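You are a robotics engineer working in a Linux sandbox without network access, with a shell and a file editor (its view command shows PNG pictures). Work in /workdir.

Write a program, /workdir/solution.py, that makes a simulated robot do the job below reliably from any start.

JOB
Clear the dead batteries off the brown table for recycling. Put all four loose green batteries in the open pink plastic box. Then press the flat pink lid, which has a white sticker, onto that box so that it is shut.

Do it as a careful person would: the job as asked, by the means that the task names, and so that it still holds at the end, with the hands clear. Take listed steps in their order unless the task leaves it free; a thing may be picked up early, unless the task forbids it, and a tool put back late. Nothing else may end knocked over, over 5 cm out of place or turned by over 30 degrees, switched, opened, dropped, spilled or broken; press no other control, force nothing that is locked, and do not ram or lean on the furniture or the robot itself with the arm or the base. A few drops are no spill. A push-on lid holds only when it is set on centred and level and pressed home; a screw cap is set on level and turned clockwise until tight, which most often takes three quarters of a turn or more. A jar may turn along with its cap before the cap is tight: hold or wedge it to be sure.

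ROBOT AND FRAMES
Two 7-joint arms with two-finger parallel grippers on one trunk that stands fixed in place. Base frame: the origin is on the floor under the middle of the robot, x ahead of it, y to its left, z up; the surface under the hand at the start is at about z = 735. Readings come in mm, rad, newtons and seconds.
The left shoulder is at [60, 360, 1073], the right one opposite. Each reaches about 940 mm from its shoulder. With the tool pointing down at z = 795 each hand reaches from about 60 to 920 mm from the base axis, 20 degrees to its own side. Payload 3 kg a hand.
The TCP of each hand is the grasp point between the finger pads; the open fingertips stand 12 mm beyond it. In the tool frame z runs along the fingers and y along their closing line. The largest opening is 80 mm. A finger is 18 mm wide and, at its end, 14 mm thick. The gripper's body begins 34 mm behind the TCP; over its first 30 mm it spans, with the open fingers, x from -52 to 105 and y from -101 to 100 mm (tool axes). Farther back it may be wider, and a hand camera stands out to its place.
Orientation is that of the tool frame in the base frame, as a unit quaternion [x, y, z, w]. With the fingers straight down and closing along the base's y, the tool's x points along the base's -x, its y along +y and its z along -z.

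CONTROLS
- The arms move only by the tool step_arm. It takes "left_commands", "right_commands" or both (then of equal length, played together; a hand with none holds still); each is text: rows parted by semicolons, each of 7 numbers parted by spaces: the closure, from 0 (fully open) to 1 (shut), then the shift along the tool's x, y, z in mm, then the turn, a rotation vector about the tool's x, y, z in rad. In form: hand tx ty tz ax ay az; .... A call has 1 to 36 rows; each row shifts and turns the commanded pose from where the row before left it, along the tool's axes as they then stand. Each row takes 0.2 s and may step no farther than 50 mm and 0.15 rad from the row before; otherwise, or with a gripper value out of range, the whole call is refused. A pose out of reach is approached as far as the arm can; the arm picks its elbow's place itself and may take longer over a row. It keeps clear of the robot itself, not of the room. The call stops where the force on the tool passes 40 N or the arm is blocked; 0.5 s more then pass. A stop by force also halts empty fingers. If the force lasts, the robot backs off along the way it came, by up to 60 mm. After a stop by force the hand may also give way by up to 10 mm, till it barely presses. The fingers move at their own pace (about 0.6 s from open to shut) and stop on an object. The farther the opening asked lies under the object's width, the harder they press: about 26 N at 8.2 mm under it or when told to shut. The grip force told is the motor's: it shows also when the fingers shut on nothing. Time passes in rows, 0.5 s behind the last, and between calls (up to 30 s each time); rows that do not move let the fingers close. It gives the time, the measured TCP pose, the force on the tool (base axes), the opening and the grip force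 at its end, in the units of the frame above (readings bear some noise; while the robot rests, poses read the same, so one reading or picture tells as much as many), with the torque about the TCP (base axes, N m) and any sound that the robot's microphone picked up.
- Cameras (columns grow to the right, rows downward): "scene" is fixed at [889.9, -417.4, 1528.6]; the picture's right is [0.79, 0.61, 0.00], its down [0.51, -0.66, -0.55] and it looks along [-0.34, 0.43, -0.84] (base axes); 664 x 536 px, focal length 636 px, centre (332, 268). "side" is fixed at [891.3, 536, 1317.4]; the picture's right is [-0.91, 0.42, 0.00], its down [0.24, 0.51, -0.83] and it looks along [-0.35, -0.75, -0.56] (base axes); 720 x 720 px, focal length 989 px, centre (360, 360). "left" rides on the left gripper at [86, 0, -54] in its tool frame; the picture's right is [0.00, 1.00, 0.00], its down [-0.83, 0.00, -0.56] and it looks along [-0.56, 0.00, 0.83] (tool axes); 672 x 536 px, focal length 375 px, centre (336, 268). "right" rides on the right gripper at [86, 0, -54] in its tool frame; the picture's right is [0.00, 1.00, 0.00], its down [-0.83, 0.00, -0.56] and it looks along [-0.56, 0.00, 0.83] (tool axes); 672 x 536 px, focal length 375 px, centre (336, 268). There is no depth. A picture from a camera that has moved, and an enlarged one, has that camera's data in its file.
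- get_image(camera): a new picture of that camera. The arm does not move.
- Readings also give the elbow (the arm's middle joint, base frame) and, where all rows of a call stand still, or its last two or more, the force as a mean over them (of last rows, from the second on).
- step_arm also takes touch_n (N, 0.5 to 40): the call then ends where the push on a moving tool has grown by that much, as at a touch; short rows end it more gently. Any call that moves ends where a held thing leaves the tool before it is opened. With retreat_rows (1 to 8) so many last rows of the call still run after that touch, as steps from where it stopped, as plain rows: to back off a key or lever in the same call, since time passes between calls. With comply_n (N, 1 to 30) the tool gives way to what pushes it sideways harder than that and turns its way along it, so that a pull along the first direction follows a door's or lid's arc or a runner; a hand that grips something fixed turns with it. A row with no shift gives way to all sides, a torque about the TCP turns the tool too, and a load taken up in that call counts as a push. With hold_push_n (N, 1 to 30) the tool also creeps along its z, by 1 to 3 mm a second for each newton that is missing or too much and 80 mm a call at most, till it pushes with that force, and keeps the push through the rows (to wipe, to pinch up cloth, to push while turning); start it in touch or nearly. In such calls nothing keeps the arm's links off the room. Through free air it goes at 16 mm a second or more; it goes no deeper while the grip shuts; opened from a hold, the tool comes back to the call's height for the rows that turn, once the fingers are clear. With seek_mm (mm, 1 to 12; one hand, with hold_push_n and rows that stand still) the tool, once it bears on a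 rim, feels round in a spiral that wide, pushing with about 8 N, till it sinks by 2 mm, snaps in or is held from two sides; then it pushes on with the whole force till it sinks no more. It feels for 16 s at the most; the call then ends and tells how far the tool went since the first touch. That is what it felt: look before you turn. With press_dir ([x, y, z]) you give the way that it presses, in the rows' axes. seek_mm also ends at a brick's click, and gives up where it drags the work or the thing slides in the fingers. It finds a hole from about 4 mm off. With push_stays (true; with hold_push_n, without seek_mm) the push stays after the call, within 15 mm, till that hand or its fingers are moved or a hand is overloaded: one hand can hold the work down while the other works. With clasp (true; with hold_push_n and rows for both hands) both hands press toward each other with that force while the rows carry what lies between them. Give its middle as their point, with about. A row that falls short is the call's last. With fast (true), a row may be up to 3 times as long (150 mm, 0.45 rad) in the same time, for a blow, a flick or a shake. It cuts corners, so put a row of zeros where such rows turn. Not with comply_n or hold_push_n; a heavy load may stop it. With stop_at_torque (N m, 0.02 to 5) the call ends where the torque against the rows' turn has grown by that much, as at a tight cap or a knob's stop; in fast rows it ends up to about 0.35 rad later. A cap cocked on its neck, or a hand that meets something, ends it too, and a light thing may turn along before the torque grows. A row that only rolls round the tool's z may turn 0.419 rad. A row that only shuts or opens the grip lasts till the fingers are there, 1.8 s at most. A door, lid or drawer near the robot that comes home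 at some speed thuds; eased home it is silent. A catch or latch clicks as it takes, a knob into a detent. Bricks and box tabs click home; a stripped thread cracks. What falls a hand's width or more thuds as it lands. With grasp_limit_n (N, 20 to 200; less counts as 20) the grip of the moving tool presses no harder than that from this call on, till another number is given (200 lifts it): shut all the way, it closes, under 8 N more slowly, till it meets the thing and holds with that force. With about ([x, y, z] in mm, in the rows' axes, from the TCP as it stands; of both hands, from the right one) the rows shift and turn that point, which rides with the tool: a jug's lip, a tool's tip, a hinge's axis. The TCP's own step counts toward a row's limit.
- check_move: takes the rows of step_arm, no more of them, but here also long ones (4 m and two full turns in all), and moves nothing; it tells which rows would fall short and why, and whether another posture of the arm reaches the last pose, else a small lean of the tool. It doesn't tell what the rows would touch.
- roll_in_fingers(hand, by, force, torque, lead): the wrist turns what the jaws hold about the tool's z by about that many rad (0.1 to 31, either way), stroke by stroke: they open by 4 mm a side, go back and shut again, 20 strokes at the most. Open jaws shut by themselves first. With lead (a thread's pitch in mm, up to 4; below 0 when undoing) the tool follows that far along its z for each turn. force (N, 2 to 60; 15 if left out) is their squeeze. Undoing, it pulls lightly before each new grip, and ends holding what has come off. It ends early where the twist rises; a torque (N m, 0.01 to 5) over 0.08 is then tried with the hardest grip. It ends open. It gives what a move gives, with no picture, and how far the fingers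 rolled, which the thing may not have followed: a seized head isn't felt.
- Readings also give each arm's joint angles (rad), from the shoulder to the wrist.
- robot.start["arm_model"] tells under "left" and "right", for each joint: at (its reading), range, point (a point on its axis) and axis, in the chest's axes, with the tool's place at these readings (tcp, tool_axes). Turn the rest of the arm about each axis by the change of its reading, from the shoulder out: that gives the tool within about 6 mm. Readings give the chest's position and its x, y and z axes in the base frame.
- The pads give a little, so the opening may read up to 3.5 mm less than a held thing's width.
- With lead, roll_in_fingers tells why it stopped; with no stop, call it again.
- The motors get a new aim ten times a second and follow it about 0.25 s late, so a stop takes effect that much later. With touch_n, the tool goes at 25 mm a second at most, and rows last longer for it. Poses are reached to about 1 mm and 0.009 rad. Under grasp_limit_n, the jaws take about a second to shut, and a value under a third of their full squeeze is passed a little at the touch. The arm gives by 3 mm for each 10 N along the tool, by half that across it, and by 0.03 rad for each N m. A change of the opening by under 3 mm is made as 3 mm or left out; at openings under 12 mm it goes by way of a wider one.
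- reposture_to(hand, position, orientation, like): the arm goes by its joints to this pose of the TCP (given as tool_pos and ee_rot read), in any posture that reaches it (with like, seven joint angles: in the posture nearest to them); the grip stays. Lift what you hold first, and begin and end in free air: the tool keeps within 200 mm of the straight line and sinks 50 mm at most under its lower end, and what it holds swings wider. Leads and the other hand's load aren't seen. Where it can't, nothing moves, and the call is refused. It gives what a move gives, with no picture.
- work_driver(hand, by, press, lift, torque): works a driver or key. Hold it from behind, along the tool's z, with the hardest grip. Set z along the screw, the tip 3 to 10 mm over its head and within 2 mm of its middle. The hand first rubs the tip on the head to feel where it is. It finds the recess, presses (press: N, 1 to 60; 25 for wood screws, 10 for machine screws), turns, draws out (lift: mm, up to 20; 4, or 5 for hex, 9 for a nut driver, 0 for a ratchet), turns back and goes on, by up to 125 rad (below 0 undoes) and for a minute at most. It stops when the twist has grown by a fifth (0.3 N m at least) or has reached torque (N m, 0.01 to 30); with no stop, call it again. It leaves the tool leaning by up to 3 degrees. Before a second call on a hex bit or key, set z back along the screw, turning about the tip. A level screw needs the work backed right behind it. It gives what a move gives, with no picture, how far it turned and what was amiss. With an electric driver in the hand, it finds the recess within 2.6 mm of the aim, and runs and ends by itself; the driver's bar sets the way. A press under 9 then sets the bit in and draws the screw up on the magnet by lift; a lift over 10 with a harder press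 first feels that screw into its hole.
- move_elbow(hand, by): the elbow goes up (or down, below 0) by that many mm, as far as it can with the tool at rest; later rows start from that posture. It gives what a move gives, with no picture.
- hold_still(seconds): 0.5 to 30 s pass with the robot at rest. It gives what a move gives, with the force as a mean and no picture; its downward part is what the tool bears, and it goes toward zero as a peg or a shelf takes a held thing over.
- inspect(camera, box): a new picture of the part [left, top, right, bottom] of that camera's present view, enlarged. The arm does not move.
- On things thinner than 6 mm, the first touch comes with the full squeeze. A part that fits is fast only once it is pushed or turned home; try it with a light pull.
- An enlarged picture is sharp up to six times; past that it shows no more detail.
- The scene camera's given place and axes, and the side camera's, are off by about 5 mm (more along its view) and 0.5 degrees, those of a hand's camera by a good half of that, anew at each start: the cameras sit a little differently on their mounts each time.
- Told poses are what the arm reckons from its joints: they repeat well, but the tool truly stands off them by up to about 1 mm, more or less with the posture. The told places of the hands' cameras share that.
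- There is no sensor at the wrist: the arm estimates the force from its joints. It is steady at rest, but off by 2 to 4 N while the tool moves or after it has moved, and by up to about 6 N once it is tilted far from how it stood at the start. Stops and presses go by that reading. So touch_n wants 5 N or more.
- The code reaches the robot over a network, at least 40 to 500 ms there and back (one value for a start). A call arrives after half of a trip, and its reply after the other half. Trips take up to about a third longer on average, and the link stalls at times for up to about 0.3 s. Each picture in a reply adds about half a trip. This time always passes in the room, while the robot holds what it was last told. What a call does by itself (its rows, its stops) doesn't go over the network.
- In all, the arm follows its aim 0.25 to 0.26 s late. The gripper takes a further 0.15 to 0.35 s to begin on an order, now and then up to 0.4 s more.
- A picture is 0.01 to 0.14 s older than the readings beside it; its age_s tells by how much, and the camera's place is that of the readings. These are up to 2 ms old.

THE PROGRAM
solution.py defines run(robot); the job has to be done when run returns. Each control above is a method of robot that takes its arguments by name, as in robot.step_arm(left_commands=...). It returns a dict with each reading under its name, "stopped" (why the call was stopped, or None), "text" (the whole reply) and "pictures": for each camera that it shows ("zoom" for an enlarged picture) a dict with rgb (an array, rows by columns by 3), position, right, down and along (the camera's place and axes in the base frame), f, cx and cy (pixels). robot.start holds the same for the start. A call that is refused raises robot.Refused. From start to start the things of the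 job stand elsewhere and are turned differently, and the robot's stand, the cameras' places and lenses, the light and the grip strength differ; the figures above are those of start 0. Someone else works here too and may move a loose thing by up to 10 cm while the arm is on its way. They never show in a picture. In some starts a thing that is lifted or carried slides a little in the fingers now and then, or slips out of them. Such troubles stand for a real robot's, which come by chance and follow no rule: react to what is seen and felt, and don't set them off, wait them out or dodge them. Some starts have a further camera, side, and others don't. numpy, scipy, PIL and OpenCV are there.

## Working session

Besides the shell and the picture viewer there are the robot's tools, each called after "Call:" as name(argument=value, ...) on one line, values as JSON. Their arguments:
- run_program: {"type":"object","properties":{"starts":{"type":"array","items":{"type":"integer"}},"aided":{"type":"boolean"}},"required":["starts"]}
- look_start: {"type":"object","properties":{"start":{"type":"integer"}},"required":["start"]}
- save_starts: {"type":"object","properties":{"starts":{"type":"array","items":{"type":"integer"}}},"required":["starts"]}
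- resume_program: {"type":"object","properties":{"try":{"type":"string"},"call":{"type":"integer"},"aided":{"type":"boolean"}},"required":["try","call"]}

Start 0 reads:
clock: 0.0
left_tool_pos: [575.4, 224.9, 983.7]
left_ee_rot: [0.001, 1.0, -0.001, 0.0]
left_ft_force: [0.0, 0.0, 0.0]
left_moment: [0.0, 0.0, 0.0]
left_finger_gap: 80.0
left_gripper_force: 0.1
left_joint angles: [0.161, 0.065, 0.096, 2.232, -0.007, 0.845, 0.26]
left_elbow: [160.1, 335.9, 1383.1]
right_tool_pos: [604.7, -330.7, 992.4]
right_ee_rot: [0.0, 1.0, 0.0, 0.0]
right_ft_force: [0.0, 0.0, 0.0]
right_moment: [0.0, 0.0, 0.0]
right_finger_gap: 80.0
right_gripper_force: 0.0
right_joint angles: [0.094, 0.086, -0.04, 2.176, 0.005, 0.878, 0.051]
right_elbow: [169.0, -353.1, 1381.0]
chest position: [0.2, -0.1, 1072.9]
chest axes: [[1.0, -0.0002, 0.0], [0.0002, 1.0, 0.0], [0.0, 0.0, 1.0]]
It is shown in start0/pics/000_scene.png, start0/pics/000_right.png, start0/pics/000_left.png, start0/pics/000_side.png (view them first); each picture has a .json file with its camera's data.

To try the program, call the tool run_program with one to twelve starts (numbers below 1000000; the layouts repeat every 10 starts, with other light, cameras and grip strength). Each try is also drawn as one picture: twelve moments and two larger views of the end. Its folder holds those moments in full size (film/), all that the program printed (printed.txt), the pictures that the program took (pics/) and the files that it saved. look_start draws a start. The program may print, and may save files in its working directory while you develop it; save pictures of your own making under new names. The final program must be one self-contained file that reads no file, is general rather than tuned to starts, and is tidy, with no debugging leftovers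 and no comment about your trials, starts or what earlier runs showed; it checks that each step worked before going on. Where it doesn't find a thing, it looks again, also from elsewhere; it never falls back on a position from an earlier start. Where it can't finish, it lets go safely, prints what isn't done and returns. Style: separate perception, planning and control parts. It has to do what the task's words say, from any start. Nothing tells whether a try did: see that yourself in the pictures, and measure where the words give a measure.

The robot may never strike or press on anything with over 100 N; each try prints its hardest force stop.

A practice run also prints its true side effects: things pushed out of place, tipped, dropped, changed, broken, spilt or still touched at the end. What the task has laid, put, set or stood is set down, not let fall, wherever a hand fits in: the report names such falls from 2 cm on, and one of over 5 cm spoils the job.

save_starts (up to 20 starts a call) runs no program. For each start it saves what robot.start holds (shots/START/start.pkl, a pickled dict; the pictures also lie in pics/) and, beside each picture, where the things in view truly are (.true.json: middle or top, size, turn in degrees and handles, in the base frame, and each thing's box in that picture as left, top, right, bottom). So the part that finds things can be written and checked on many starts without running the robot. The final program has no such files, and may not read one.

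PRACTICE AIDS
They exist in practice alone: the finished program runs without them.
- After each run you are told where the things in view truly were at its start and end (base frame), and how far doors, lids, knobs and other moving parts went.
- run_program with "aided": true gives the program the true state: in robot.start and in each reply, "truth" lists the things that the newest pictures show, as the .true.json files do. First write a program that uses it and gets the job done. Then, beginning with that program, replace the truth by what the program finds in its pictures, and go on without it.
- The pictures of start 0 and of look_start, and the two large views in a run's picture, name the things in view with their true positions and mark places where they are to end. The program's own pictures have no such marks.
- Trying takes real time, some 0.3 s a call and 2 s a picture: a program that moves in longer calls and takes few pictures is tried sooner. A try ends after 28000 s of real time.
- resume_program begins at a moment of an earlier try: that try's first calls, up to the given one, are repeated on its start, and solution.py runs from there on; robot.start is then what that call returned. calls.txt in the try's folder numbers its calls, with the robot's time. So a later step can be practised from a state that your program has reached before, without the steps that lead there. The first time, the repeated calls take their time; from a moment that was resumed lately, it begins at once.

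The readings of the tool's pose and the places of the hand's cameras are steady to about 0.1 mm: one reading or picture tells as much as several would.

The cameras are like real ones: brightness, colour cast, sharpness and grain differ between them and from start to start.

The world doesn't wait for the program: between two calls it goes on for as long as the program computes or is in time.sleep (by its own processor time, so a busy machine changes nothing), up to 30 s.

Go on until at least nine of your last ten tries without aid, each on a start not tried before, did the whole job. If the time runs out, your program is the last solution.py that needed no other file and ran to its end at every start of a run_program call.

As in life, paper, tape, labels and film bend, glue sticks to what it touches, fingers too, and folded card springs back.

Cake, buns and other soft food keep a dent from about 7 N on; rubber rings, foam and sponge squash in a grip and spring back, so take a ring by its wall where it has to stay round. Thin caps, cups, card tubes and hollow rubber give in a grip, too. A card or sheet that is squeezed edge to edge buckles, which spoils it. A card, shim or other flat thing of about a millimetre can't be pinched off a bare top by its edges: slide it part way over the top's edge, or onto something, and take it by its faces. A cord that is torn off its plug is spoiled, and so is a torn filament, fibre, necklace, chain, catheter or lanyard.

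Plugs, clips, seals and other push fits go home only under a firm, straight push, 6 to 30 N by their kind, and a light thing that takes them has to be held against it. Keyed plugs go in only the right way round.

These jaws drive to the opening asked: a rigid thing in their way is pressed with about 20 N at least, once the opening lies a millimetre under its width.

```bash
cd /workdir; ls -laR . | head -50; cat start0/pics/*.json; nproc; python3 -c "import sys; print(sys.version)"; pip list 2>/dev/null | head -50
```

```text
.:
total 16
drwxr-xr-x  4 agent agent 4096 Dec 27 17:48 .
drwxr-xr-x 22 root  root  4096 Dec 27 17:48 ..
drwxr-xr-x  2 agent agent 4096 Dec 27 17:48 pics
drwxr-xr-x  3 agent agent 4096 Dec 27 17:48 start0

./pics:
total 8
drwxr-xr-x 2 agent agent 4096 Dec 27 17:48 .
drwxr-xr-x 4 agent agent 4096 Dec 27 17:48 ..

./start0:
total 12
drwxr-xr-x 3 agent agent 4096 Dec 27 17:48 .
drwxr-xr-x 4 agent agent 4096 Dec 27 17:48 ..
drwxr-xr-x 2 agent agent 4096 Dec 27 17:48 pics

./start0/pics:
total 1992
drwxr-xr-x 2 agent agent   4096 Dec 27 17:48 .
drwxr-xr-x 3 agent agent   4096 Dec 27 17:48 ..
-rw-r--r-- 1 agent agent    193 Jan  1  1970 000_left.json
-rw-r--r-- 1 agent agent 411089 Jan  1  1970 000_left.png
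-rw-r--r-- 1 agent agent    192 Jan  1  1970 000_right.json
-rw-r--r-- 1 agent agent 401642 Jan  1  1970 000_right.png
-rw-r--r-- 1 agent agent    193 Jan  1  1970 000_scene.json
-rw-r--r-- 1 agent agent 589084 Jan  1  1970 000_scene.png
-rw-r--r-- 1 agent agent    195 Jan  1  1970 000_side.json
-rw-r--r-- 1 agent agent 602704 Jan  1  1970 000_side.png
{"position": [489.5, 224.4, 1038.6], "right": [-0.0006, 1.0, 0.0002], "down": [0.8266, 0.0005, 0.5628], "along": [0.5628, 0.0006, -0.8266], "f": 374.8, "cx": 336.0, "cy": 268.0, "age_s": 0.051}{"position": [519.2, -331.4, 1046.2], "right": [-0.001, 1.0, 0.0016], "down": [0.8266, -0.0001, 0.5628], "along": [0.5628, 0.002, -0.8266], "f": 374.8, "cx": 336.0, "cy": 268.0, "age_s": 0.02}{"position": [889.9, -417.4, 1528.6], "right": [0.7904, 0.6126, 0.0], "down": [0.5116, -0.66, -0.5502], "along": [-0.337, 0.4348, -0.8351], "f": 636.0, "cx": 332.0, "cy": 268.0, "age_s": 0.042}{"position": [891.3, 536.0, 1317.4], "right": [-0.9052, 0.4249, 0.0], "down": [0.2398, 0.511, -0.8255], "along": [-0.3507, -0.7472, -0.5645], "f": 989.1, "cx": 360.0, "cy": 360.0, "age_s": 0.087}2
3.13.15 (main, Aug  5 2026, 12:25:43) [GCC 15.3.0]
```

View /workdir/start0/pics/000_scene.png

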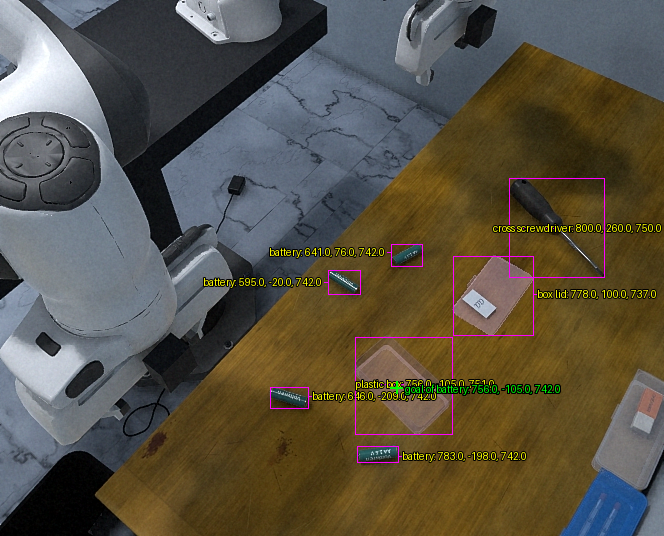

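View /workdir/start0/pics/000_side.png

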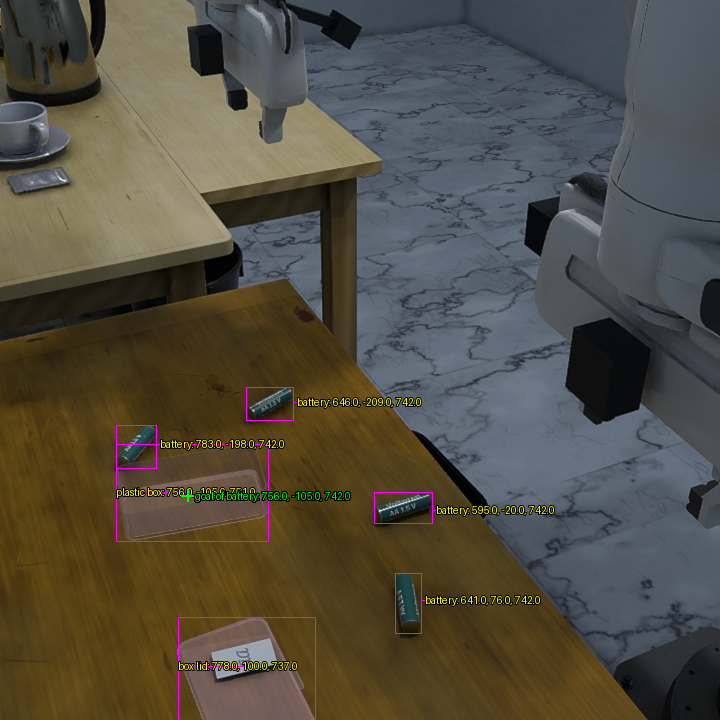

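View /workdir/start0/pics/000_left.png

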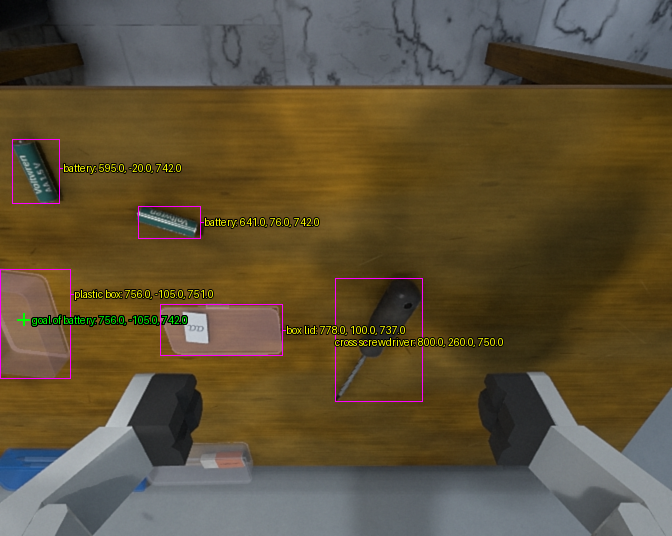

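View /workdir/start0/pics/000_right.png

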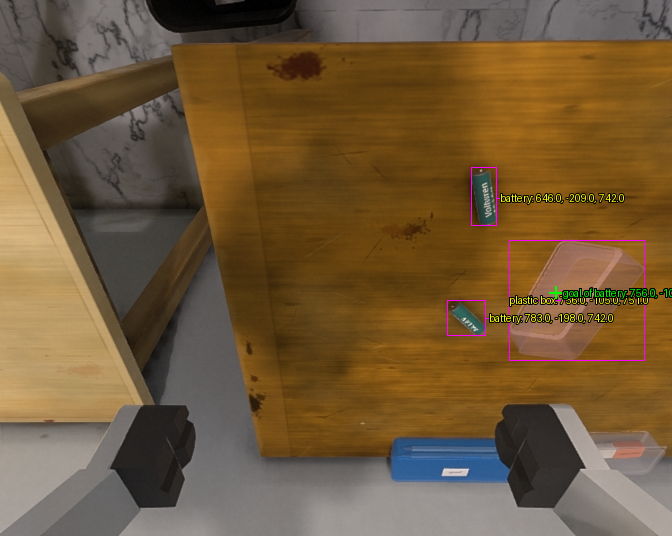

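Call:
save_starts(starts=[0,1,2,3,4,5,6,7,8,9,10,11,12,13,14,15,16,17,18,19])

```text
shots/0: start.pkl, pics/000_scene.true.json, pics/000_right.true.json, pics/000_left.true.json, pics/000_side.true.json
shots/1: start.pkl, pics/000_scene.true.json, pics/000_right.true.json, pics/000_left.true.json, pics/000_side.true.json
shots/2: start.pkl, pics/000_scene.true.json, pics/000_right.true.json, pics/000_left.true.json, pics/000_side.true.json
shots/3: start.pkl, pics/000_scene.true.json, pics/000_right.true.json, pics/000_left.true.json, pics/000_side.true.json
shots/4: start.pkl, pics/000_scene.true.json, pics/000_right.true.json, pics/000_left.true.json, pics/000_side.true.json
shots/5: start.pkl, pics/000_scene.true.json, pics/000_right.true.json, pics/000_left.true.json, pics/000_side.true.json
shots/6: start.pkl, pics/000_scene.true.json, pics/000_right.true.json, pics/000_left.true.json, pics/000_side.true.json
shots/7: start.pkl, pics/000_scene.true.json, pics/000_right.true.json, pics/000_left.true.json, pics/000_side.true.json
shots/8: start.pkl, pics/000_scene.true.json, pics/000_right.true.json, pics/000_left.true.json, pics/000_side.true.json
shots/9: start.pkl, pics/000_scene.true.json, pics/000_right.true.json, pics/000_left.true.json, pics/000_side.true.json
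shots/10: start.pkl, pics/000_scene.true.json, pics/000_right.true.json, pics/000_left.true.json, pics/000_side.true.json
shots/11: start.pkl, pics/000_scene.true.json, pics/000_right.true.json, pics/000_left.true.json, pics/000_side.true.json
shots/12: start.pkl, pics/000_scene.true.json, pics/000_right.true.json, pics/000_left.true.json, pics/000_side.true.json
shots/13: start.pkl, pics/000_scene.true.json, pics/000_right.true.json, pics/000_left.true.json, pics/000_side.true.json
shots/14: start.pkl, pics/000_scene.true.json, pics/000_right.true.json, pics/000_left.true.json, pics/000_side.true.json
shots/15: start.pkl, pics/000_scene.true.json, pics/000_right.true.json, pics/000_left.true.json, pics/000_side.true.json
shots/16: start.pkl, pics/000_scene.true.json, pics/000_right.true.json, pics/000_left.true.json, pics/000_side.true.json
shots/17: start.pkl, pics/000_scene.true.json, pics/000_right.true.json, pics/000_left.true.json, pics/000_side.true.json
shots/18: start.pkl, pics/000_scene.true.json, pics/000_right.true.json, pics/000_left.true.json, pics/000_side.true.json
shots/19: start.pkl, pics/000_scene.true.json, pics/000_right.true.json, pics/000_left.true.json, pics/000_side.true.json
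```

```bash
cd /workdir; python3 -c "
import json,glob,pickle
for s in range(20):
    d=pickle.load(open(f'shots/{s}/start.pkl','rb'))
    print('== start',s, d['left_tool_pos'],d['right_tool_pos'],d['chest position'],{c:(p['rgb'].shape[:2],p['f']) for c,p in d['pictures'].items()})
    th={}
    for f in glob.glob(f'shots/{s}/pics/*.true.json'):
        for t in json.load(open(f))['things']:
            th[(t['name'],tuple(t['centre']))]=t
    for k in sorted(th):
        t=th[k]; print('   ',t['name'],t['centre'],t['size'],t['yaw'],t['tilt'],t['foot_top_z'])
"

```

```text
== start 0 [575.4, 224.9, 983.7] [604.7, -330.7, 992.4] [0.2, -0.1, 1072.9] {'scene': ((536, 664), 636.0), 'right': ((536, 672), 374.8), 'left': ((536, 672), 374.8), 'side': ((720, 720), 989.1)}
    battery [595.0, -20.0, 742.0] [14.0, 14.0, 50.0] -90.0 90 [734.0, 750.0]
    battery [641.0, 76.0, 742.0] [14.0, 14.0, 50.0] -20.0 90 [734.0, 750.0]
    battery [646.0, -209.0, 742.0] [14.0, 14.0, 50.0] -70.0 90 [734.0, 750.0]
    battery [783.0, -198.0, 742.0] [14.0, 14.0, 50.0] -45.0 90 [732.0, 752.0]
    box lid [778.0, 100.0, 737.0] [126.0, 74.0, 4.0] -90.0 1 [734.0, 739.0]
    cross screwdriver [800.0, 260.0, 750.0] [204.0, 34.0, 31.0] -20.0 0 [735.0, 766.0]
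    plastic box [756.0, -105.0, 751.0] [122.0, 66.0, 32.0] 170.0 0 [735.0, 767.0]
== start 1 [577.1, 244.4, 1017.6] [530.2, -216.1, 1066.0] [0.0, -0.1, 1073.2] {'scene': ((536, 664), 736.3), 'right': ((536, 672), 374.8), 'left': ((536, 672), 374.8), 'side': ((720, 720), 989.1)}
    battery [495.0, 30.0, 742.0] [14.0, 14.0, 50.0] -90.0 90 [734.0, 750.0]
    battery [541.0, 126.0, 742.0] [14.0, 14.0, 50.0] -20.0 90 [734.0, 750.0]
    battery [546.0, -159.0, 742.0] [14.0, 14.0, 50.0] -70.0 90 [734.0, 750.0]
    battery [683.0, -148.0, 742.0] [14.0, 14.0, 50.0] -45.0 90 [732.0, 752.0]
    box lid [678.0, 150.0, 737.0] [126.0, 74.0, 4.0] -90.0 1 [734.0, 739.0]
    cross screwdriver [700.0, 310.0, 750.0] [204.0, 34.0, 31.0] -20.0 0 [735.0, 766.0]
    plastic box [787.0, -185.0, 751.0] [122.0, 66.0, 32.0] -165.0 0 [735.0, 767.0]
== start 2 [565.1, 196.9, 987.9] [490.7, -246.3, 1059.9] [-0.1, -0.0, 1072.9] {'scene': ((536, 664), 712.2), 'right': ((536, 672), 374.8), 'left': ((536, 672), 374.8), 'side': ((720, 720), 989.1)}
    battery [495.0, 30.0, 742.0] [14.0, 14.0, 50.0] -90.0 90 [734.0, 750.0]
    battery [541.0, 126.0, 742.0] [14.0, 14.0, 50.0] -20.0 90 [734.0, 750.0]
    battery [546.0, -159.0, 742.0] [14.0, 14.0, 50.0] -70.0 90 [734.0, 750.0]
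    battery [683.0, -148.0, 742.0] [14.0, 14.0, 50.0] -45.0 90 [732.0, 752.0]
    box lid [678.0, 150.0, 737.0] [126.0, 74.0, 4.0] -90.0 1 [734.0, 739.0]
    box lid [926.0, 76.0, 763.0] [150.0, 68.0, 4.0] -88.0 0 [761.0, 765.0]
    cross screwdriver [700.0, 310.0, 750.0] [204.0, 34.0, 31.0] -20.0 0 [735.0, 766.0]
    eraser [928.0, 110.0, 745.0] [62.0, 22.0, 12.0] -84.0 0 [739.0, 751.0]
    plastic box [580.0, -23.0, 751.0] [122.0, 66.0, 32.0] -94.0 0 [735.0, 767.0]
== start 3 [510.4, 201.2, 1012.3] [557.3, -254.7, 1027.6] [-0.0, -0.0, 1073.0] {'scene': ((536, 664), 736.3), 'right': ((536, 672), 374.8), 'left': ((536, 672), 374.8), 'side': ((720, 720), 851.7)}
    battery [545.0, -20.0, 742.0] [14.0, 14.0, 50.0] -90.0 90 [734.0, 750.0]
    battery [591.0, 76.0, 742.0] [14.0, 14.0, 50.0] -20.0 90 [734.0, 750.0]
    battery [596.0, -209.0, 742.0] [14.0, 14.0, 50.0] -70.0 90 [734.0, 750.0]
    battery [733.0, -198.0, 742.0] [14.0, 14.0, 50.0] -45.0 90 [732.0, 752.0]
    box lid [728.0, 100.0, 737.0] [126.0, 74.0, 4.0] -90.0 1 [734.0, 739.0]
    cross screwdriver [750.0, 260.0, 750.0] [204.0, 34.0, 31.0] -20.0 0 [735.0, 766.0]
    plastic box [828.0, 118.0, 751.0] [122.0, 66.0, 32.0] 87.0 0 [735.0, 767.0]
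== start 4 [477.7, 233.7, 1043.9] [622.6, -302.6, 1084.5] [0.0, 0.1, 1073.0] {'scene': ((536, 664), 736.3), 'right': ((536, 672), 374.8), 'left': ((536, 672), 374.8), 'side': ((720, 720), 783.4)}
    battery [545.0, 30.0, 742.0] [14.0, 14.0, 50.0] -90.0 90 [734.0, 750.0]
    battery [591.0, 126.0, 742.0] [14.0, 14.0, 50.0] -20.0 90 [734.0, 750.0]
    battery [596.0, -159.0, 742.0] [14.0, 14.0, 50.0] -70.0 90 [734.0, 750.0]
    battery [733.0, -148.0, 742.0] [14.0, 14.0, 50.0] -45.0 90 [732.0, 752.0]
    box lid [728.0, 150.0, 737.0] [126.0, 74.0, 4.0] -90.0 1 [734.0, 739.0]
    cross screwdriver [750.0, 310.0, 750.0] [204.0, 34.0, 31.0] -20.0 0 [735.0, 766.0]
    plastic box [608.0, -73.0, 751.0] [122.0, 66.0, 32.0] -23.0 0 [735.0, 767.0]
== start 5 [558.2, 275.3, 996.5] [595.9, -257.3, 1057.9] [0.3, -0.0, 1073.0] {'scene': ((536, 664), 682.4), 'right': ((536, 672), 374.8), 'left': ((536, 672), 374.8), 'side': ((720, 720), 806.3)}
    battery [545.0, 80.0, 742.0] [14.0, 14.0, 50.0] -90.0 90 [734.0, 750.0]
    battery [591.0, 176.0, 742.0] [14.0, 14.0, 50.0] -20.0 90 [734.0, 750.0]
    battery [596.0, -109.0, 742.0] [14.0, 14.0, 50.0] -70.0 90 [734.0, 750.0]
    battery [733.0, -98.0, 742.0] [14.0, 14.0, 50.0] -45.0 90 [732.0, 752.0]
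    box lid [728.0, 200.0, 737.0] [126.0, 74.0, 4.0] -90.0 1 [734.0, 739.0]
    cross screwdriver [750.0, 360.0, 750.0] [204.0, 34.0, 31.0] -20.0 0 [735.0, 766.0]
    plastic box [662.0, 33.0, 751.0] [122.0, 66.0, 32.0] 123.0 0 [735.0, 767.0]
== start 6 [509.1, 219.2, 1058.0] [467.2, -218.3, 979.2] [-0.1, 0.1, 1073.0] {'scene': ((536, 664), 736.3), 'right': ((536, 672), 374.8), 'left': ((536, 672), 374.8), 'side': ((720, 720), 822.9)}
    battery [545.0, 30.0, 742.0] [14.0, 14.0, 50.0] -90.0 90 [734.0, 750.0]
    battery [591.0, 126.0, 742.0] [14.0, 14.0, 50.0] -20.0 90 [734.0, 750.0]
    battery [596.0, -159.0, 742.0] [14.0, 14.0, 50.0] -70.0 90 [734.0, 750.0]
    battery [733.0, -148.0, 742.0] [14.0, 14.0, 50.0] -45.0 90 [732.0, 752.0]
    box lid [728.0, 150.0, 737.0] [126.0, 74.0, 4.0] -90.0 1 [734.0, 739.0]
    cross screwdriver [750.0, 310.0, 750.0] [204.0, 34.0, 31.0] -20.0 0 [735.0, 766.0]
    plastic box [618.0, -88.0, 751.0] [122.0, 66.0, 32.0] 0.0 0 [735.0, 767.0]
== start 7 [576.0, 325.2, 1035.9] [555.6, -226.6, 1048.3] [-0.0, -0.0, 1073.0] {'scene': ((536, 664), 731.4), 'right': ((536, 672), 374.8), 'left': ((536, 672), 374.8), 'side': ((720, 720), 827.5)}
    battery [495.0, 80.0, 742.0] [14.0, 14.0, 50.0] -90.0 90 [734.0, 750.0]
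    battery [541.0, 176.0, 742.0] [14.0, 14.0, 50.0] -20.0 90 [734.0, 750.0]
    battery [546.0, -109.0, 742.0] [14.0, 14.0, 50.0] -70.0 90 [734.0, 750.0]
    battery [683.0, -98.0, 742.0] [14.0, 14.0, 50.0] -45.0 90 [732.0, 752.0]
    box lid [678.0, 200.0, 737.0] [126.0, 74.0, 4.0] -90.0 1 [734.0, 739.0]
    cross screwdriver [700.0, 360.0, 750.0] [204.0, 34.0, 31.0] -20.0 0 [735.0, 766.0]
    plastic box [632.0, 22.0, 751.0] [122.0, 66.0, 32.0] -144.0 0 [735.0, 767.0]
== start 8 [514.9, 277.3, 1033.5] [477.5, -195.3, 1084.3] [0.1, -0.0, 1072.9] {'scene': ((536, 664), 636.9), 'right': ((536, 672), 374.8), 'left': ((536, 672), 374.8), 'side': ((720, 720), 989.1)}
    battery [495.0, 30.0, 742.0] [14.0, 14.0, 50.0] -90.0 90 [734.0, 750.0]
    battery [541.0, 126.0, 742.0] [14.0, 14.0, 50.0] -20.0 90 [734.0, 750.0]
    battery [546.0, -159.0, 742.0] [14.0, 14.0, 50.0] -70.0 90 [734.0, 750.0]
    battery [683.0, -148.0, 742.0] [14.0, 14.0, 50.0] -45.0 90 [732.0, 752.0]
    box lid [678.0, 150.0, 737.0] [126.0, 74.0, 4.0] -90.0 1 [734.0, 739.0]
    cross screwdriver [700.0, 310.0, 750.0] [204.0, 34.0, 31.0] -20.0 0 [735.0, 766.0]
    plastic box [780.0, -6.0, 751.0] [122.0, 66.0, 32.0] 65.0 0 [735.0, 767.0]
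== start 9 [585.9, 188.3, 997.5] [572.6, -284.5, 1034.4] [-0.0, 0.1, 1073.1] {'scene': ((536, 664), 736.3), 'right': ((536, 672), 374.8), 'left': ((536, 672), 374.8), 'side': ((720, 720), 980.3)}
    battery [545.0, 30.0, 742.0] [14.0, 14.0, 50.0] -90.0 90 [734.0, 750.0]
    battery [591.0, 126.0, 742.0] [14.0, 14.0, 50.0] -20.0 90 [734.0, 750.0]
    battery [596.0, -159.0, 742.0] [14.0, 14.0, 50.0] -70.0 90 [734.0, 750.0]
    battery [733.0, -148.0, 742.0] [14.0, 14.0, 50.0] -45.0 90 [732.0, 752.0]
    box lid [728.0, 150.0, 737.0] [126.0, 74.0, 4.0] -90.0 1 [734.0, 739.0]
    cross screwdriver [750.0, 310.0, 750.0] [204.0, 34.0, 31.0] -20.0 0 [735.0, 766.0]
    plastic box [724.0, 17.0, 751.0] [122.0, 66.0, 32.0] -126.0 0 [735.0, 767.0]
== start 10 [529.3, 144.0, 1056.8] [555.2, -324.1, 1067.0] [0.0, -0.1, 1073.1] {'scene': ((536, 664), 624.1), 'right': ((536, 672), 374.8), 'left': ((536, 672), 374.8), 'side': ((720, 720), 987.7)}
    battery [595.0, -20.0, 742.0] [14.0, 14.0, 50.0] -90.0 90 [734.0, 750.0]
    battery [641.0, 77.0, 742.0] [14.0, 14.0, 50.0] -20.0 90 [734.0, 750.0]
    battery [647.0, -209.0, 742.0] [14.0, 14.0, 50.0] -70.0 90 [734.0, 750.0]
    battery [783.0, -198.0, 742.0] [14.0, 14.0, 50.0] -45.0 90 [732.0, 752.0]
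    box lid [778.0, 100.0, 737.0] [126.0, 74.0, 4.0] -90.0 1 [734.0, 739.0]
    cross screwdriver [800.0, 260.0, 750.0] [204.0, 34.0, 31.0] -20.0 0 [735.0, 766.0]
    plastic box [756.0, -105.0, 751.0] [122.0, 66.0, 32.0] 170.0 0 [735.0, 767.0]
== start 11 [490.9, 158.9, 1024.1] [542.7, -249.6, 1040.6] [0.1, 0.1, 1073.1] {'scene': ((536, 664), 714.2), 'right': ((536, 672), 374.8), 'left': ((536, 672), 374.8), 'side': ((720, 720), 703.6)}
    battery [495.0, 30.0, 742.0] [14.0, 14.0, 50.0] -90.0 90 [734.0, 750.0]
    battery [541.0, 126.0, 742.0] [14.0, 14.0, 50.0] -20.0 90 [734.0, 750.0]
    battery [546.0, -159.0, 742.0] [14.0, 14.0, 50.0] -70.0 90 [734.0, 750.0]
    battery [683.0, -148.0, 742.0] [14.0, 14.0, 50.0] -45.0 90 [732.0, 752.0]
    box lid [678.0, 150.0, 737.0] [126.0, 74.0, 4.0] -90.0 1 [734.0, 739.0]
    cross screwdriver [700.0, 310.0, 750.0] [204.0, 34.0, 31.0] -20.0 0 [735.0, 766.0]
    plastic box [787.0, -185.0, 751.0] [122.0, 66.0, 32.0] -165.0 0 [735.0, 767.0]
== start 12 [553.7, 278.2, 1033.5] [517.1, -224.1, 1072.7] [0.1, 0.0, 1073.0] {'scene': ((536, 664), 736.3), 'right': ((536, 672), 374.8), 'left': ((536, 672), 374.8), 'side': ((720, 720), 847.5)}
    battery [495.0, 30.0, 742.0] [14.0, 14.0, 50.0] -90.0 90 [734.0, 750.0]
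    battery [541.0, 126.0, 742.0] [14.0, 14.0, 50.0] -20.0 90 [734.0, 750.0]
    battery [546.0, -159.0, 742.0] [14.0, 14.0, 50.0] -70.0 90 [734.0, 750.0]
    battery [683.0, -148.0, 742.0] [14.0, 14.0, 50.0] -45.0 90 [732.0, 752.0]
    box lid [678.0, 150.0, 737.0] [126.0, 74.0, 4.0] -90.0 1 [734.0, 739.0]
    cross screwdriver [700.0, 310.0, 750.0] [204.0, 34.0, 31.0] -20.0 0 [735.0, 766.0]
    plastic box [580.0, -23.0, 751.0] [122.0, 66.0, 32.0] -94.0 0 [735.0, 767.0]
== start 13 [516.5, 182.7, 1056.0] [622.4, -259.5, 1009.0] [0.0, -0.0, 1073.0] {'scene': ((536, 664), 681.5), 'right': ((536, 672), 374.8), 'left': ((536, 672), 374.8), 'side': ((720, 720), 989.1)}
    battery [545.0, -20.0, 742.0] [14.0, 14.0, 50.0] -90.0 90 [734.0, 750.0]
    battery [591.0, 76.0, 742.0] [14.0, 14.0, 50.0] -20.0 90 [734.0, 750.0]
    battery [596.0, -209.0, 742.0] [14.0, 14.0, 50.0] -70.0 90 [734.0, 750.0]
    battery [733.0, -198.0, 742.0] [14.0, 14.0, 50.0] -45.0 90 [732.0, 752.0]
    box lid [728.0, 100.0, 737.0] [126.0, 74.0, 4.0] -90.0 1 [734.0, 739.0]
    box lid [986.0, -156.0, 768.0] [205.0, 64.0, 4.0] -91.0 0 [766.0, 770.0]
    cross screwdriver [750.0, 260.0, 750.0] [204.0, 34.0, 31.0] -20.0 0 [735.0, 766.0]
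    plastic box [828.0, 118.0, 751.0] [122.0, 66.0, 32.0] 87.0 0 [735.0, 767.0]
== start 14 [569.4, 244.5, 1039.3] [548.0, -228.0, 1005.3] [0.1, -0.1, 1072.9] {'scene': ((536, 664), 642.4), 'right': ((536, 672), 374.8), 'left': ((536, 672), 374.8), 'side': ((720, 720), 974.5)}
    battery [545.0, 30.0, 742.0] [14.0, 14.0, 50.0] -90.0 90 [734.0, 750.0]
    battery [591.0, 126.0, 742.0] [14.0, 14.0, 50.0] -20.0 90 [734.0, 750.0]
    battery [596.0, -159.0, 742.0] [14.0, 14.0, 50.0] -70.0 90 [734.0, 750.0]
    battery [733.0, -148.0, 742.0] [14.0, 14.0, 50.0] -45.0 90 [732.0, 752.0]
    box lid [728.0, 150.0, 737.0] [126.0, 74.0, 4.0] -90.0 1 [734.0, 739.0]
    cross screwdriver [750.0, 310.0, 750.0] [204.0, 34.0, 31.0] -20.0 0 [735.0, 766.0]
    plastic box [608.0, -73.0, 751.0] [122.0, 66.0, 32.0] -23.0 0 [735.0, 767.0]
== start 15 [517.9, 289.5, 981.4] [604.6, -251.7, 990.0] [0.0, 0.0, 1073.0] {'scene': ((536, 664), 726.0), 'right': ((536, 672), 374.8), 'left': ((536, 672), 374.8), 'side': ((720, 720), 989.1)}
    battery [545.0, 80.0, 742.0] [14.0, 14.0, 50.0] -90.0 90 [734.0, 750.0]
    battery [591.0, 177.0, 742.0] [14.0, 14.0, 50.0] -20.0 90 [734.0, 750.0]
    battery [597.0, -109.0, 742.0] [14.0, 14.0, 50.0] -70.0 90 [734.0, 750.0]
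    battery [733.0, -98.0, 742.0] [14.0, 14.0, 50.0] -45.0 90 [732.0, 752.0]
    box lid [728.0, 200.0, 737.0] [126.0, 74.0, 4.0] -90.0 1 [734.0, 739.0]
    cross screwdriver [750.0, 360.0, 750.0] [204.0, 34.0, 31.0] -20.0 0 [735.0, 766.0]
    plastic box [662.0, 33.0, 751.0] [122.0, 66.0, 32.0] 123.0 0 [735.0, 767.0]
== start 16 [558.0, 275.8, 1082.9] [610.6, -313.4, 993.6] [0.1, 0.0, 1073.2] {'scene': ((536, 664), 697.9), 'right': ((536, 672), 374.8), 'left': ((536, 672), 374.8), 'side': ((720, 720), 792.3)}
    battery [545.0, 30.0, 742.0] [14.0, 14.0, 50.0] -90.0 90 [734.0, 750.0]
    battery [591.0, 126.0, 742.0] [14.0, 14.0, 50.0] -20.0 90 [734.0, 750.0]
    battery [596.0, -159.0, 742.0] [14.0, 14.0, 50.0] -70.0 90 [734.0, 750.0]
    battery [733.0, -148.0, 742.0] [14.0, 14.0, 50.0] -45.0 90 [732.0, 752.0]
    box lid [728.0, 150.0, 737.0] [126.0, 74.0, 4.0] -90.0 1 [734.0, 739.0]
    cross screwdriver [750.0, 310.0, 750.0] [204.0, 34.0, 31.0] -20.0 0 [735.0, 766.0]
    plastic box [618.0, -88.0, 751.0] [122.0, 66.0, 32.0] 0.0 0 [735.0, 767.0]
== start 17 [626.7, 286.3, 1025.1] [544.0, -187.3, 1033.8] [-0.0, 0.1, 1072.9] {'scene': ((536, 664), 736.3), 'right': ((536, 672), 374.8), 'left': ((536, 672), 374.8), 'side': ((720, 720), 858.0)}
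    battery [495.0, 80.0, 742.0] [14.0, 14.0, 50.0] -90.0 90 [734.0, 750.0]
    battery [541.0, 176.0, 742.0] [14.0, 14.0, 50.0] -20.0 90 [734.0, 750.0]
    battery [546.0, -109.0, 742.0] [14.0, 14.0, 50.0] -70.0 90 [734.0, 750.0]
    battery [683.0, -98.0, 742.0] [14.0, 14.0, 50.0] -45.0 90 [732.0, 752.0]
    box lid [678.0, 200.0, 737.0] [126.0, 74.0, 4.0] -90.0 1 [734.0, 739.0]
    box lid [926.0, 126.0, 763.0] [150.0, 68.0, 4.0] -88.0 0 [761.0, 765.0]
    cross screwdriver [700.0, 360.0, 750.0] [204.0, 34.0, 31.0] -20.0 0 [735.0, 766.0]
    eraser [928.0, 160.0, 745.0] [62.0, 22.0, 12.0] -84.0 0 [739.0, 751.0]
    plastic box [632.0, 22.0, 751.0] [122.0, 66.0, 32.0] -144.0 0 [735.0, 767.0]
    plastic box [928.0, 126.0, 748.0] [146.0, 60.0, 27.0] -88.0 0 [735.0, 762.0]
== start 18 [608.3, 295.3, 998.4] [544.7, -288.2, 1069.2] [-0.1, 0.1, 1073.1] {'scene': ((536, 664), 736.3), 'right': ((536, 672), 374.8), 'left': ((536, 672), 374.8), 'side': ((720, 720), 713.8)}
    battery [495.0, 30.0, 742.0] [14.0, 14.0, 50.0] -90.0 90 [734.0, 750.0]
    battery [541.0, 126.0, 742.0] [14.0, 14.0, 50.0] -20.0 90 [734.0, 750.0]
    battery [546.0, -159.0, 742.0] [14.0, 14.0, 50.0] -70.0 90 [734.0, 750.0]
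    battery [683.0, -148.0, 742.0] [14.0, 14.0, 50.0] -45.0 90 [732.0, 752.0]
    box lid [678.0, 150.0, 737.0] [126.0, 74.0, 4.0] -90.0 1 [734.0, 739.0]
    cross screwdriver [700.0, 310.0, 750.0] [204.0, 34.0, 31.0] -20.0 0 [735.0, 766.0]
    eraser [928.0, 110.0, 745.0] [62.0, 22.0, 12.0] -84.0 0 [739.0, 751.0]
    plastic box [780.0, -6.0, 751.0] [122.0, 66.0, 32.0] 65.0 0 [735.0, 767.0]
== start 19 [601.4, 234.1, 1041.9] [569.4, -267.3, 993.2] [-0.0, 0.0, 1073.2] {'scene': ((536, 664), 736.3), 'right': ((536, 672), 374.8), 'left': ((536, 672), 374.8), 'side': ((720, 720), 906.2)}
    battery [545.0, 30.0, 742.0] [14.0, 14.0, 50.0] -90.0 90 [734.0, 750.0]
    battery [591.0, 126.0, 742.0] [14.0, 14.0, 50.0] -20.0 90 [734.0, 750.0]
    battery [596.0, -159.0, 742.0] [14.0, 14.0, 50.0] -70.0 90 [734.0, 750.0]
    battery [733.0, -148.0, 742.0] [14.0, 14.0, 50.0] -45.0 90 [732.0, 752.0]
    box lid [728.0, 150.0, 737.0] [126.0, 74.0, 4.0] -90.0 1 [734.0, 739.0]
    cross screwdriver [750.0, 310.0, 750.0] [204.0, 34.0, 31.0] -20.0 0 [735.0, 766.0]
    plastic box [724.0, 17.0, 751.0] [122.0, 66.0, 32.0] -126.0 0 [735.0, 767.0]
```

```bash
cd /workdir; mkdir -p work; python3 -c "
import pickle,numpy as np
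from PIL import Image
for name,rng in (('a',range(0,6)),('b',range(6,12))):
    W=Image.new('RGB',(664*3,536*2))
    for i,s in enumerate(rng):
        d=pickle.load(open(f'shots/{s}/start.pkl','rb'))
        W.paste(Image.fromarray(d['pictures']['scene']['rgb']),((i%3)*664,(i//3)*536))
    W.save(f'work/scene_{name}.png')
"

```

```text
(no output)
```

View /workdir/work/scene_a.png

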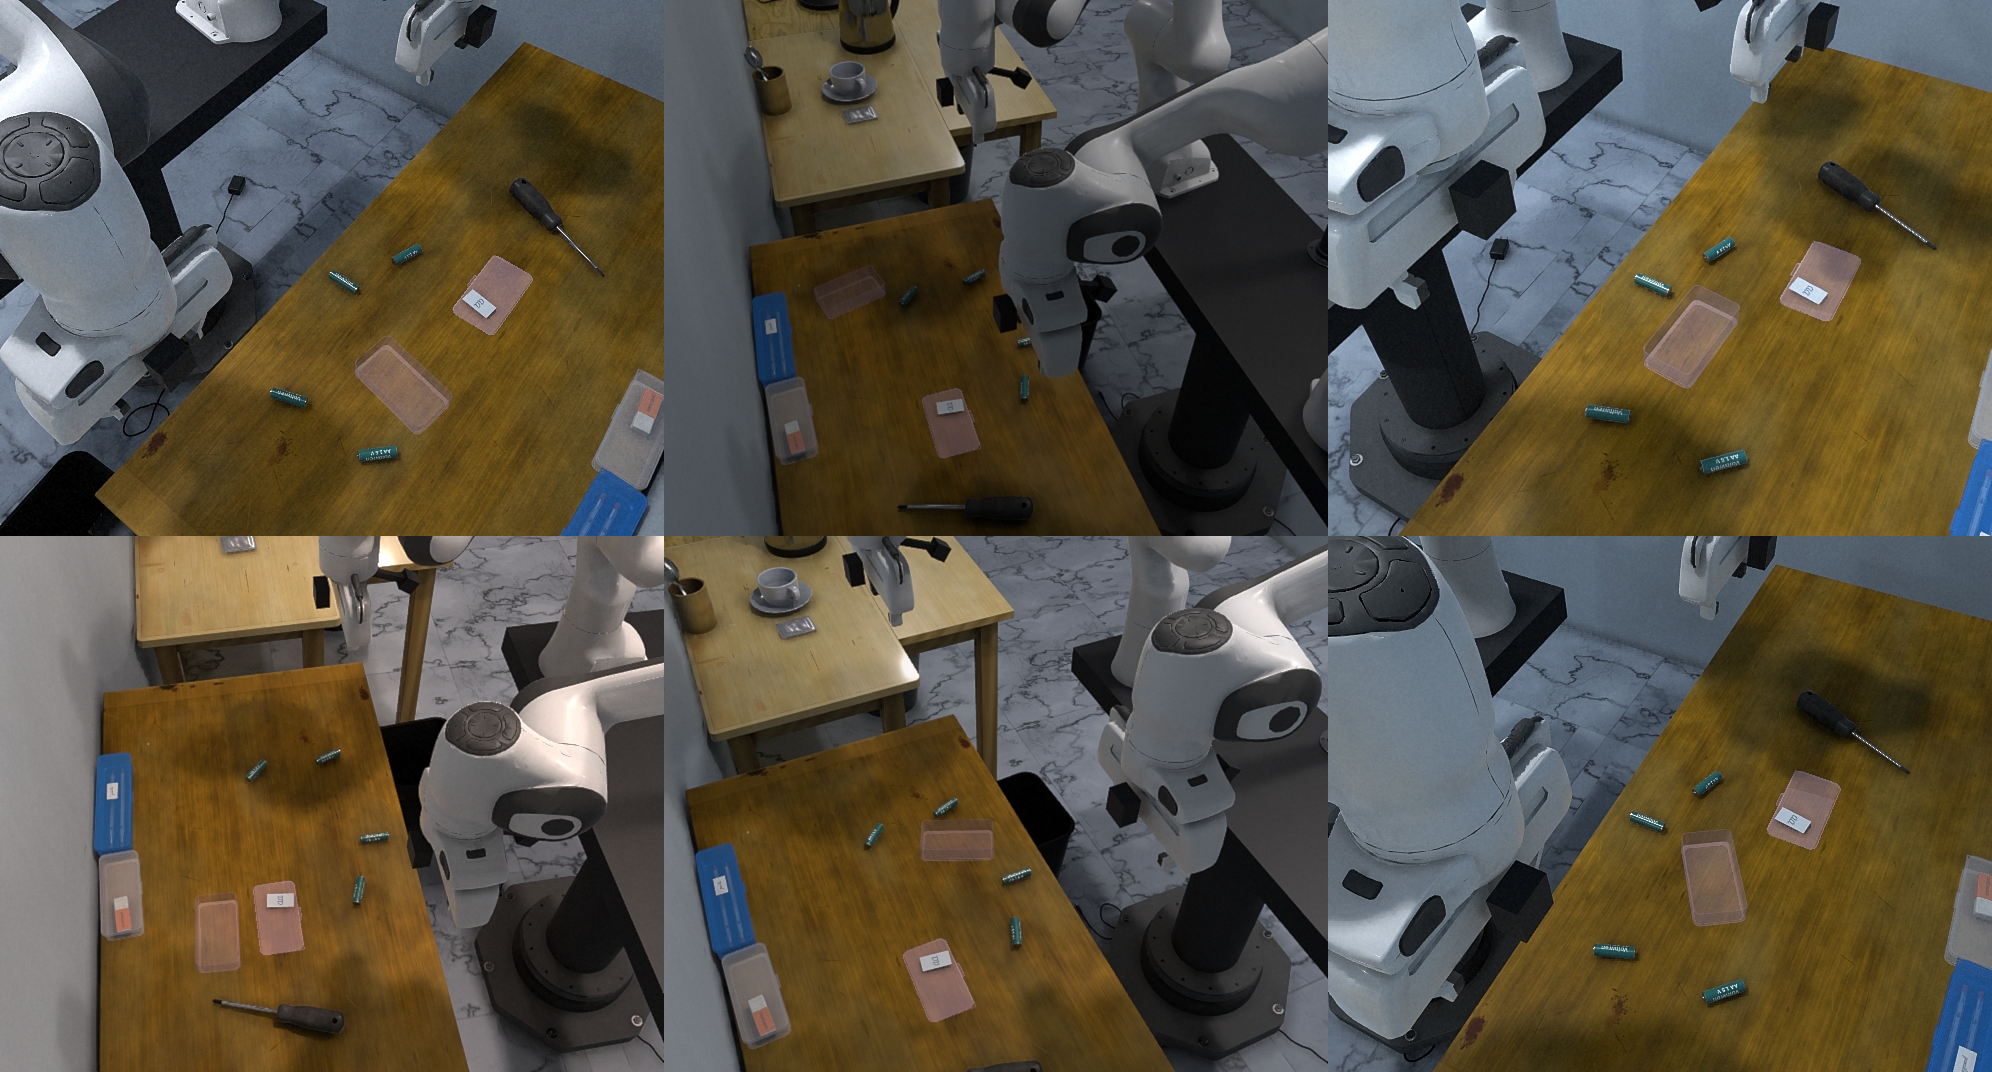

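View /workdir/work/scene_b.png

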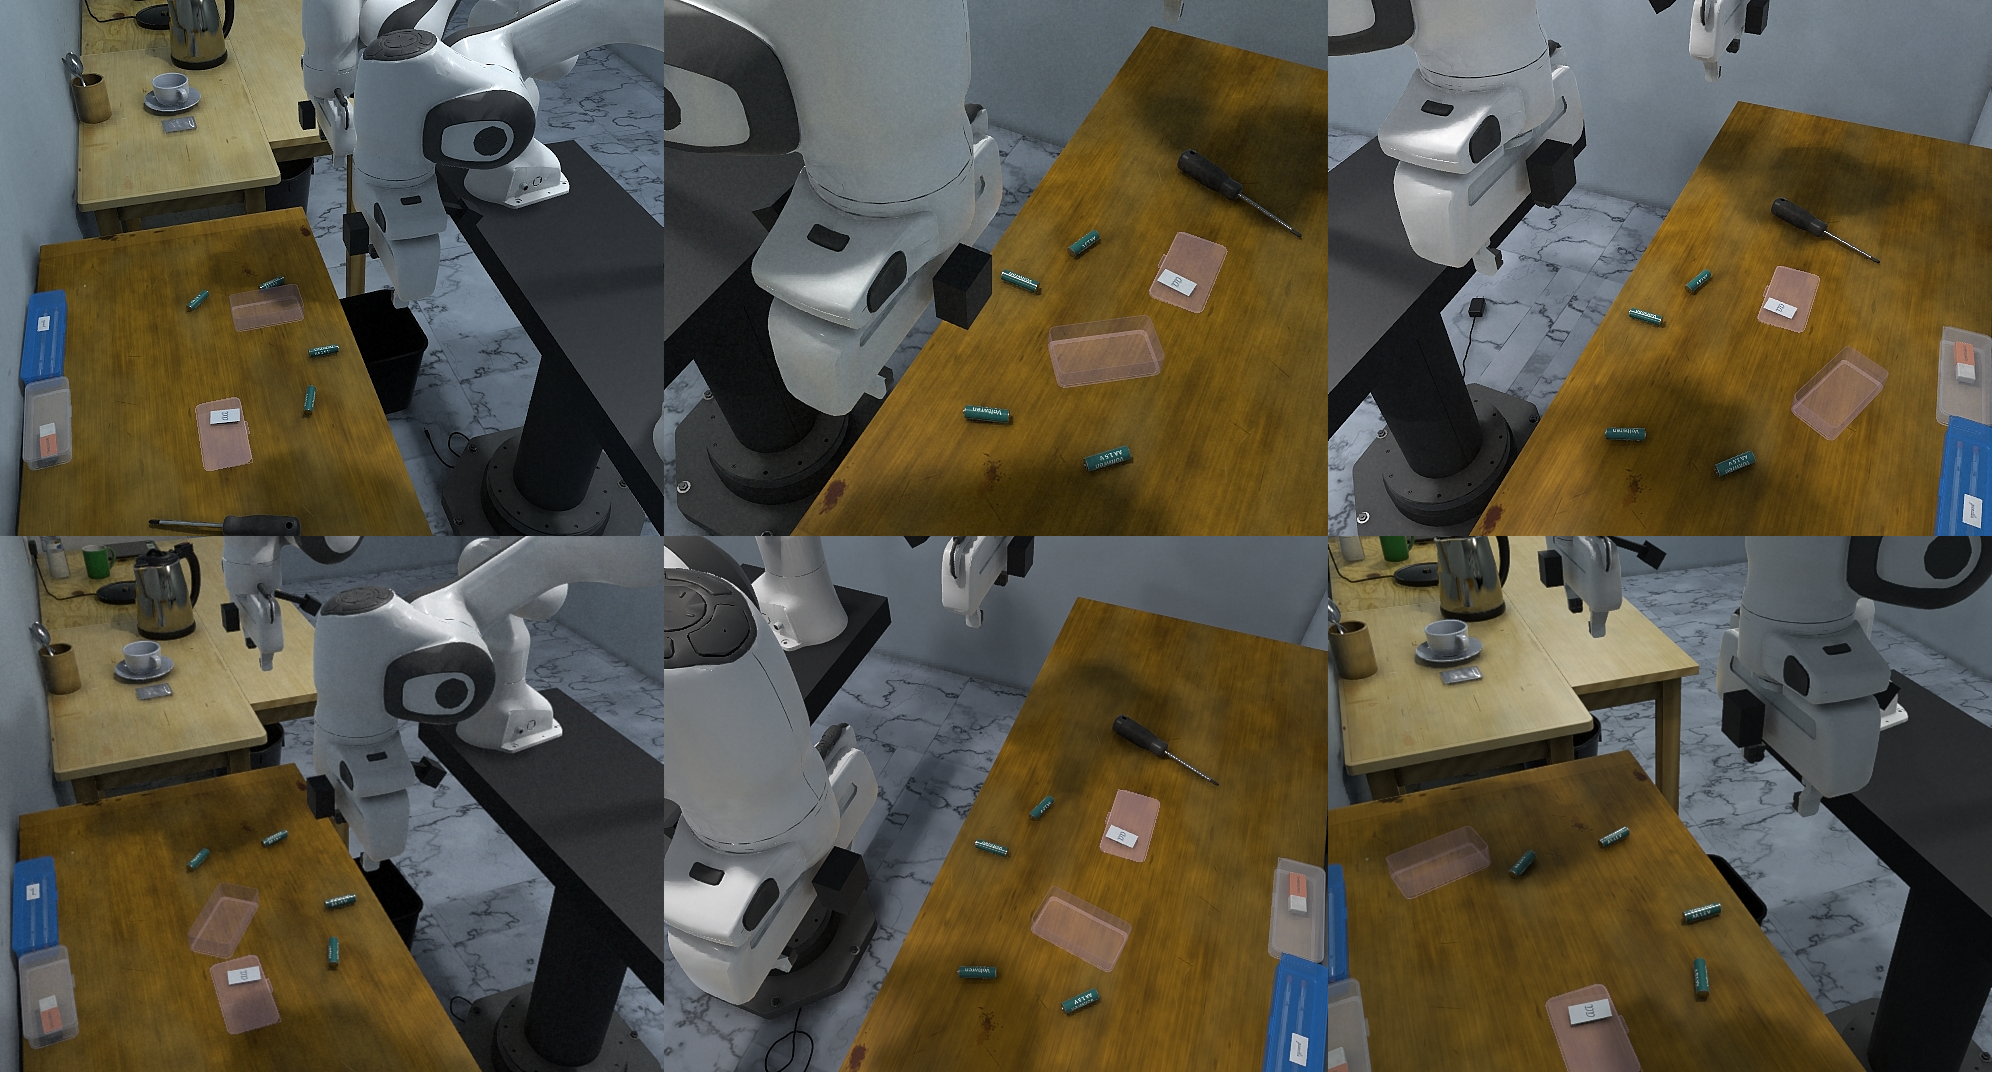

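```bash
cd /workdir; cat > work/lib0.py <<'EOF'
import numpy as np, pickle, math
from scipy.spatial.transform import Rotation as Rot

def down(yaw, pitch=0.0):
    R = Rot.from_euler('z', yaw).as_matrix() @ np.diag([-1.0, 1.0, -1.0])
    return R @ Rot.from_euler('y', pitch).as_matrix()

class Arm:
    def __init__(s, robot, hand, shared):
        s.robot, s.hand, s.sh = robot, hand, shared
        s.closure = 0.0
    @property
    def r(s): return s.sh['r']
    @property
    def pos(s): return np.array(s.r[s.hand+'_tool_pos'], float)
    @property
    def R(s): return Rot.from_quat(s.r[s.hand+'_ee_rot']).as_matrix()
    def rows(s, p, R, step=40, turn=0.14, closure=None):
        if closure is not None: s.closure = closure
        p0, R0 = s.pos, s.R
        rv = Rot.from_matrix(R0.T @ R).as_rotvec()
        n = max(1, math.ceil(np.linalg.norm(p-p0)/step), math.ceil(np.linalg.norm(rv)/turn))
        out = []; Rc = R0
        dR = Rot.from_rotvec(rv/n).as_matrix()
        for i in range(n):
            t = Rc.T @ ((p-p0)/n)
            out.append([s.closure, *t, *(rv/n)])
            Rc = Rc @ dR
        return out
    def send(s, rows, **kw):
        txt = ';'.join(' '.join('%.5f' % v for v in r) for r in rows)
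        r = s.robot.step_arm(**{s.hand+'_commands': txt}, **kw)
        s.sh['r'] = r
        return r
    def move(s, p, R, step=40, closure=None, **kw):
        p = np.array(p, float)
        r = s.send(s.rows(p, R, step, closure=closure), **kw)
        print('move', s.hand, p.round(1), '->', s.pos, 'stopped', r['stopped'], 'F', r[s.hand+'_ft_force'], 'gap', r[s.hand+'_finger_gap'], 't', r['clock'], list(r.get('pictures', {})))
        return r
EOF
cat work/lib0.py > solution.py; cat >> solution.py <<'EOF'

def run(robot):
    sh = {'r': robot.start}
    L, Rr = Arm(robot, 'left', sh), Arm(robot, 'right', sh)
    print(robot.start['truth'])
    print([m for m in dir(robot) if not m.startswith('_')])
    r = L.move([778, 100, 830], down(-math.pi/2*0))
    print(r['text']); print(r.keys())
    r = robot.inspect(camera='left', box=[200, 150, 470, 380]); print(r['text'], r.keys())
    r = L.move([778, 100, 775], down(0))
    r = L.move([760, 100, 800], down(0, 0.45))
    r = robot.inspect(camera='left', box=[200, 150, 470, 380])
    r = L.move([778, 100, 800], down(-math.pi/2))
    r = L.move([778, 100, 765], down(-math.pi/2))
    r = L.move([650, 300, 950], down(0))
    r = Rr.move([756, -105, 850], down(math.radians(-10)))
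    r = Rr.move([756, -105, 800], down(math.radians(-10)))
    r = Rr.move([756, -105, 850], down(math.radians(80)))
    r = Rr.move([756, -105, 800], down(math.radians(80)), closure=1)
    r = robot.inspect(camera='side', box=[100, 380, 340, 620])
    r = robot.inspect(camera='side', box=[160, 580, 330, 720])
    r = robot.inspect(camera='scene', box=[435, 240, 550, 350])
    print(robot.check_move(right_commands='0 0 0 -100 0 0 0; 0 -300 0 0 0 0 0')['text'])
    r = Rr.move([600, -300, 950], down(0), closure=0)
EOF
```

```text
(no output)
```

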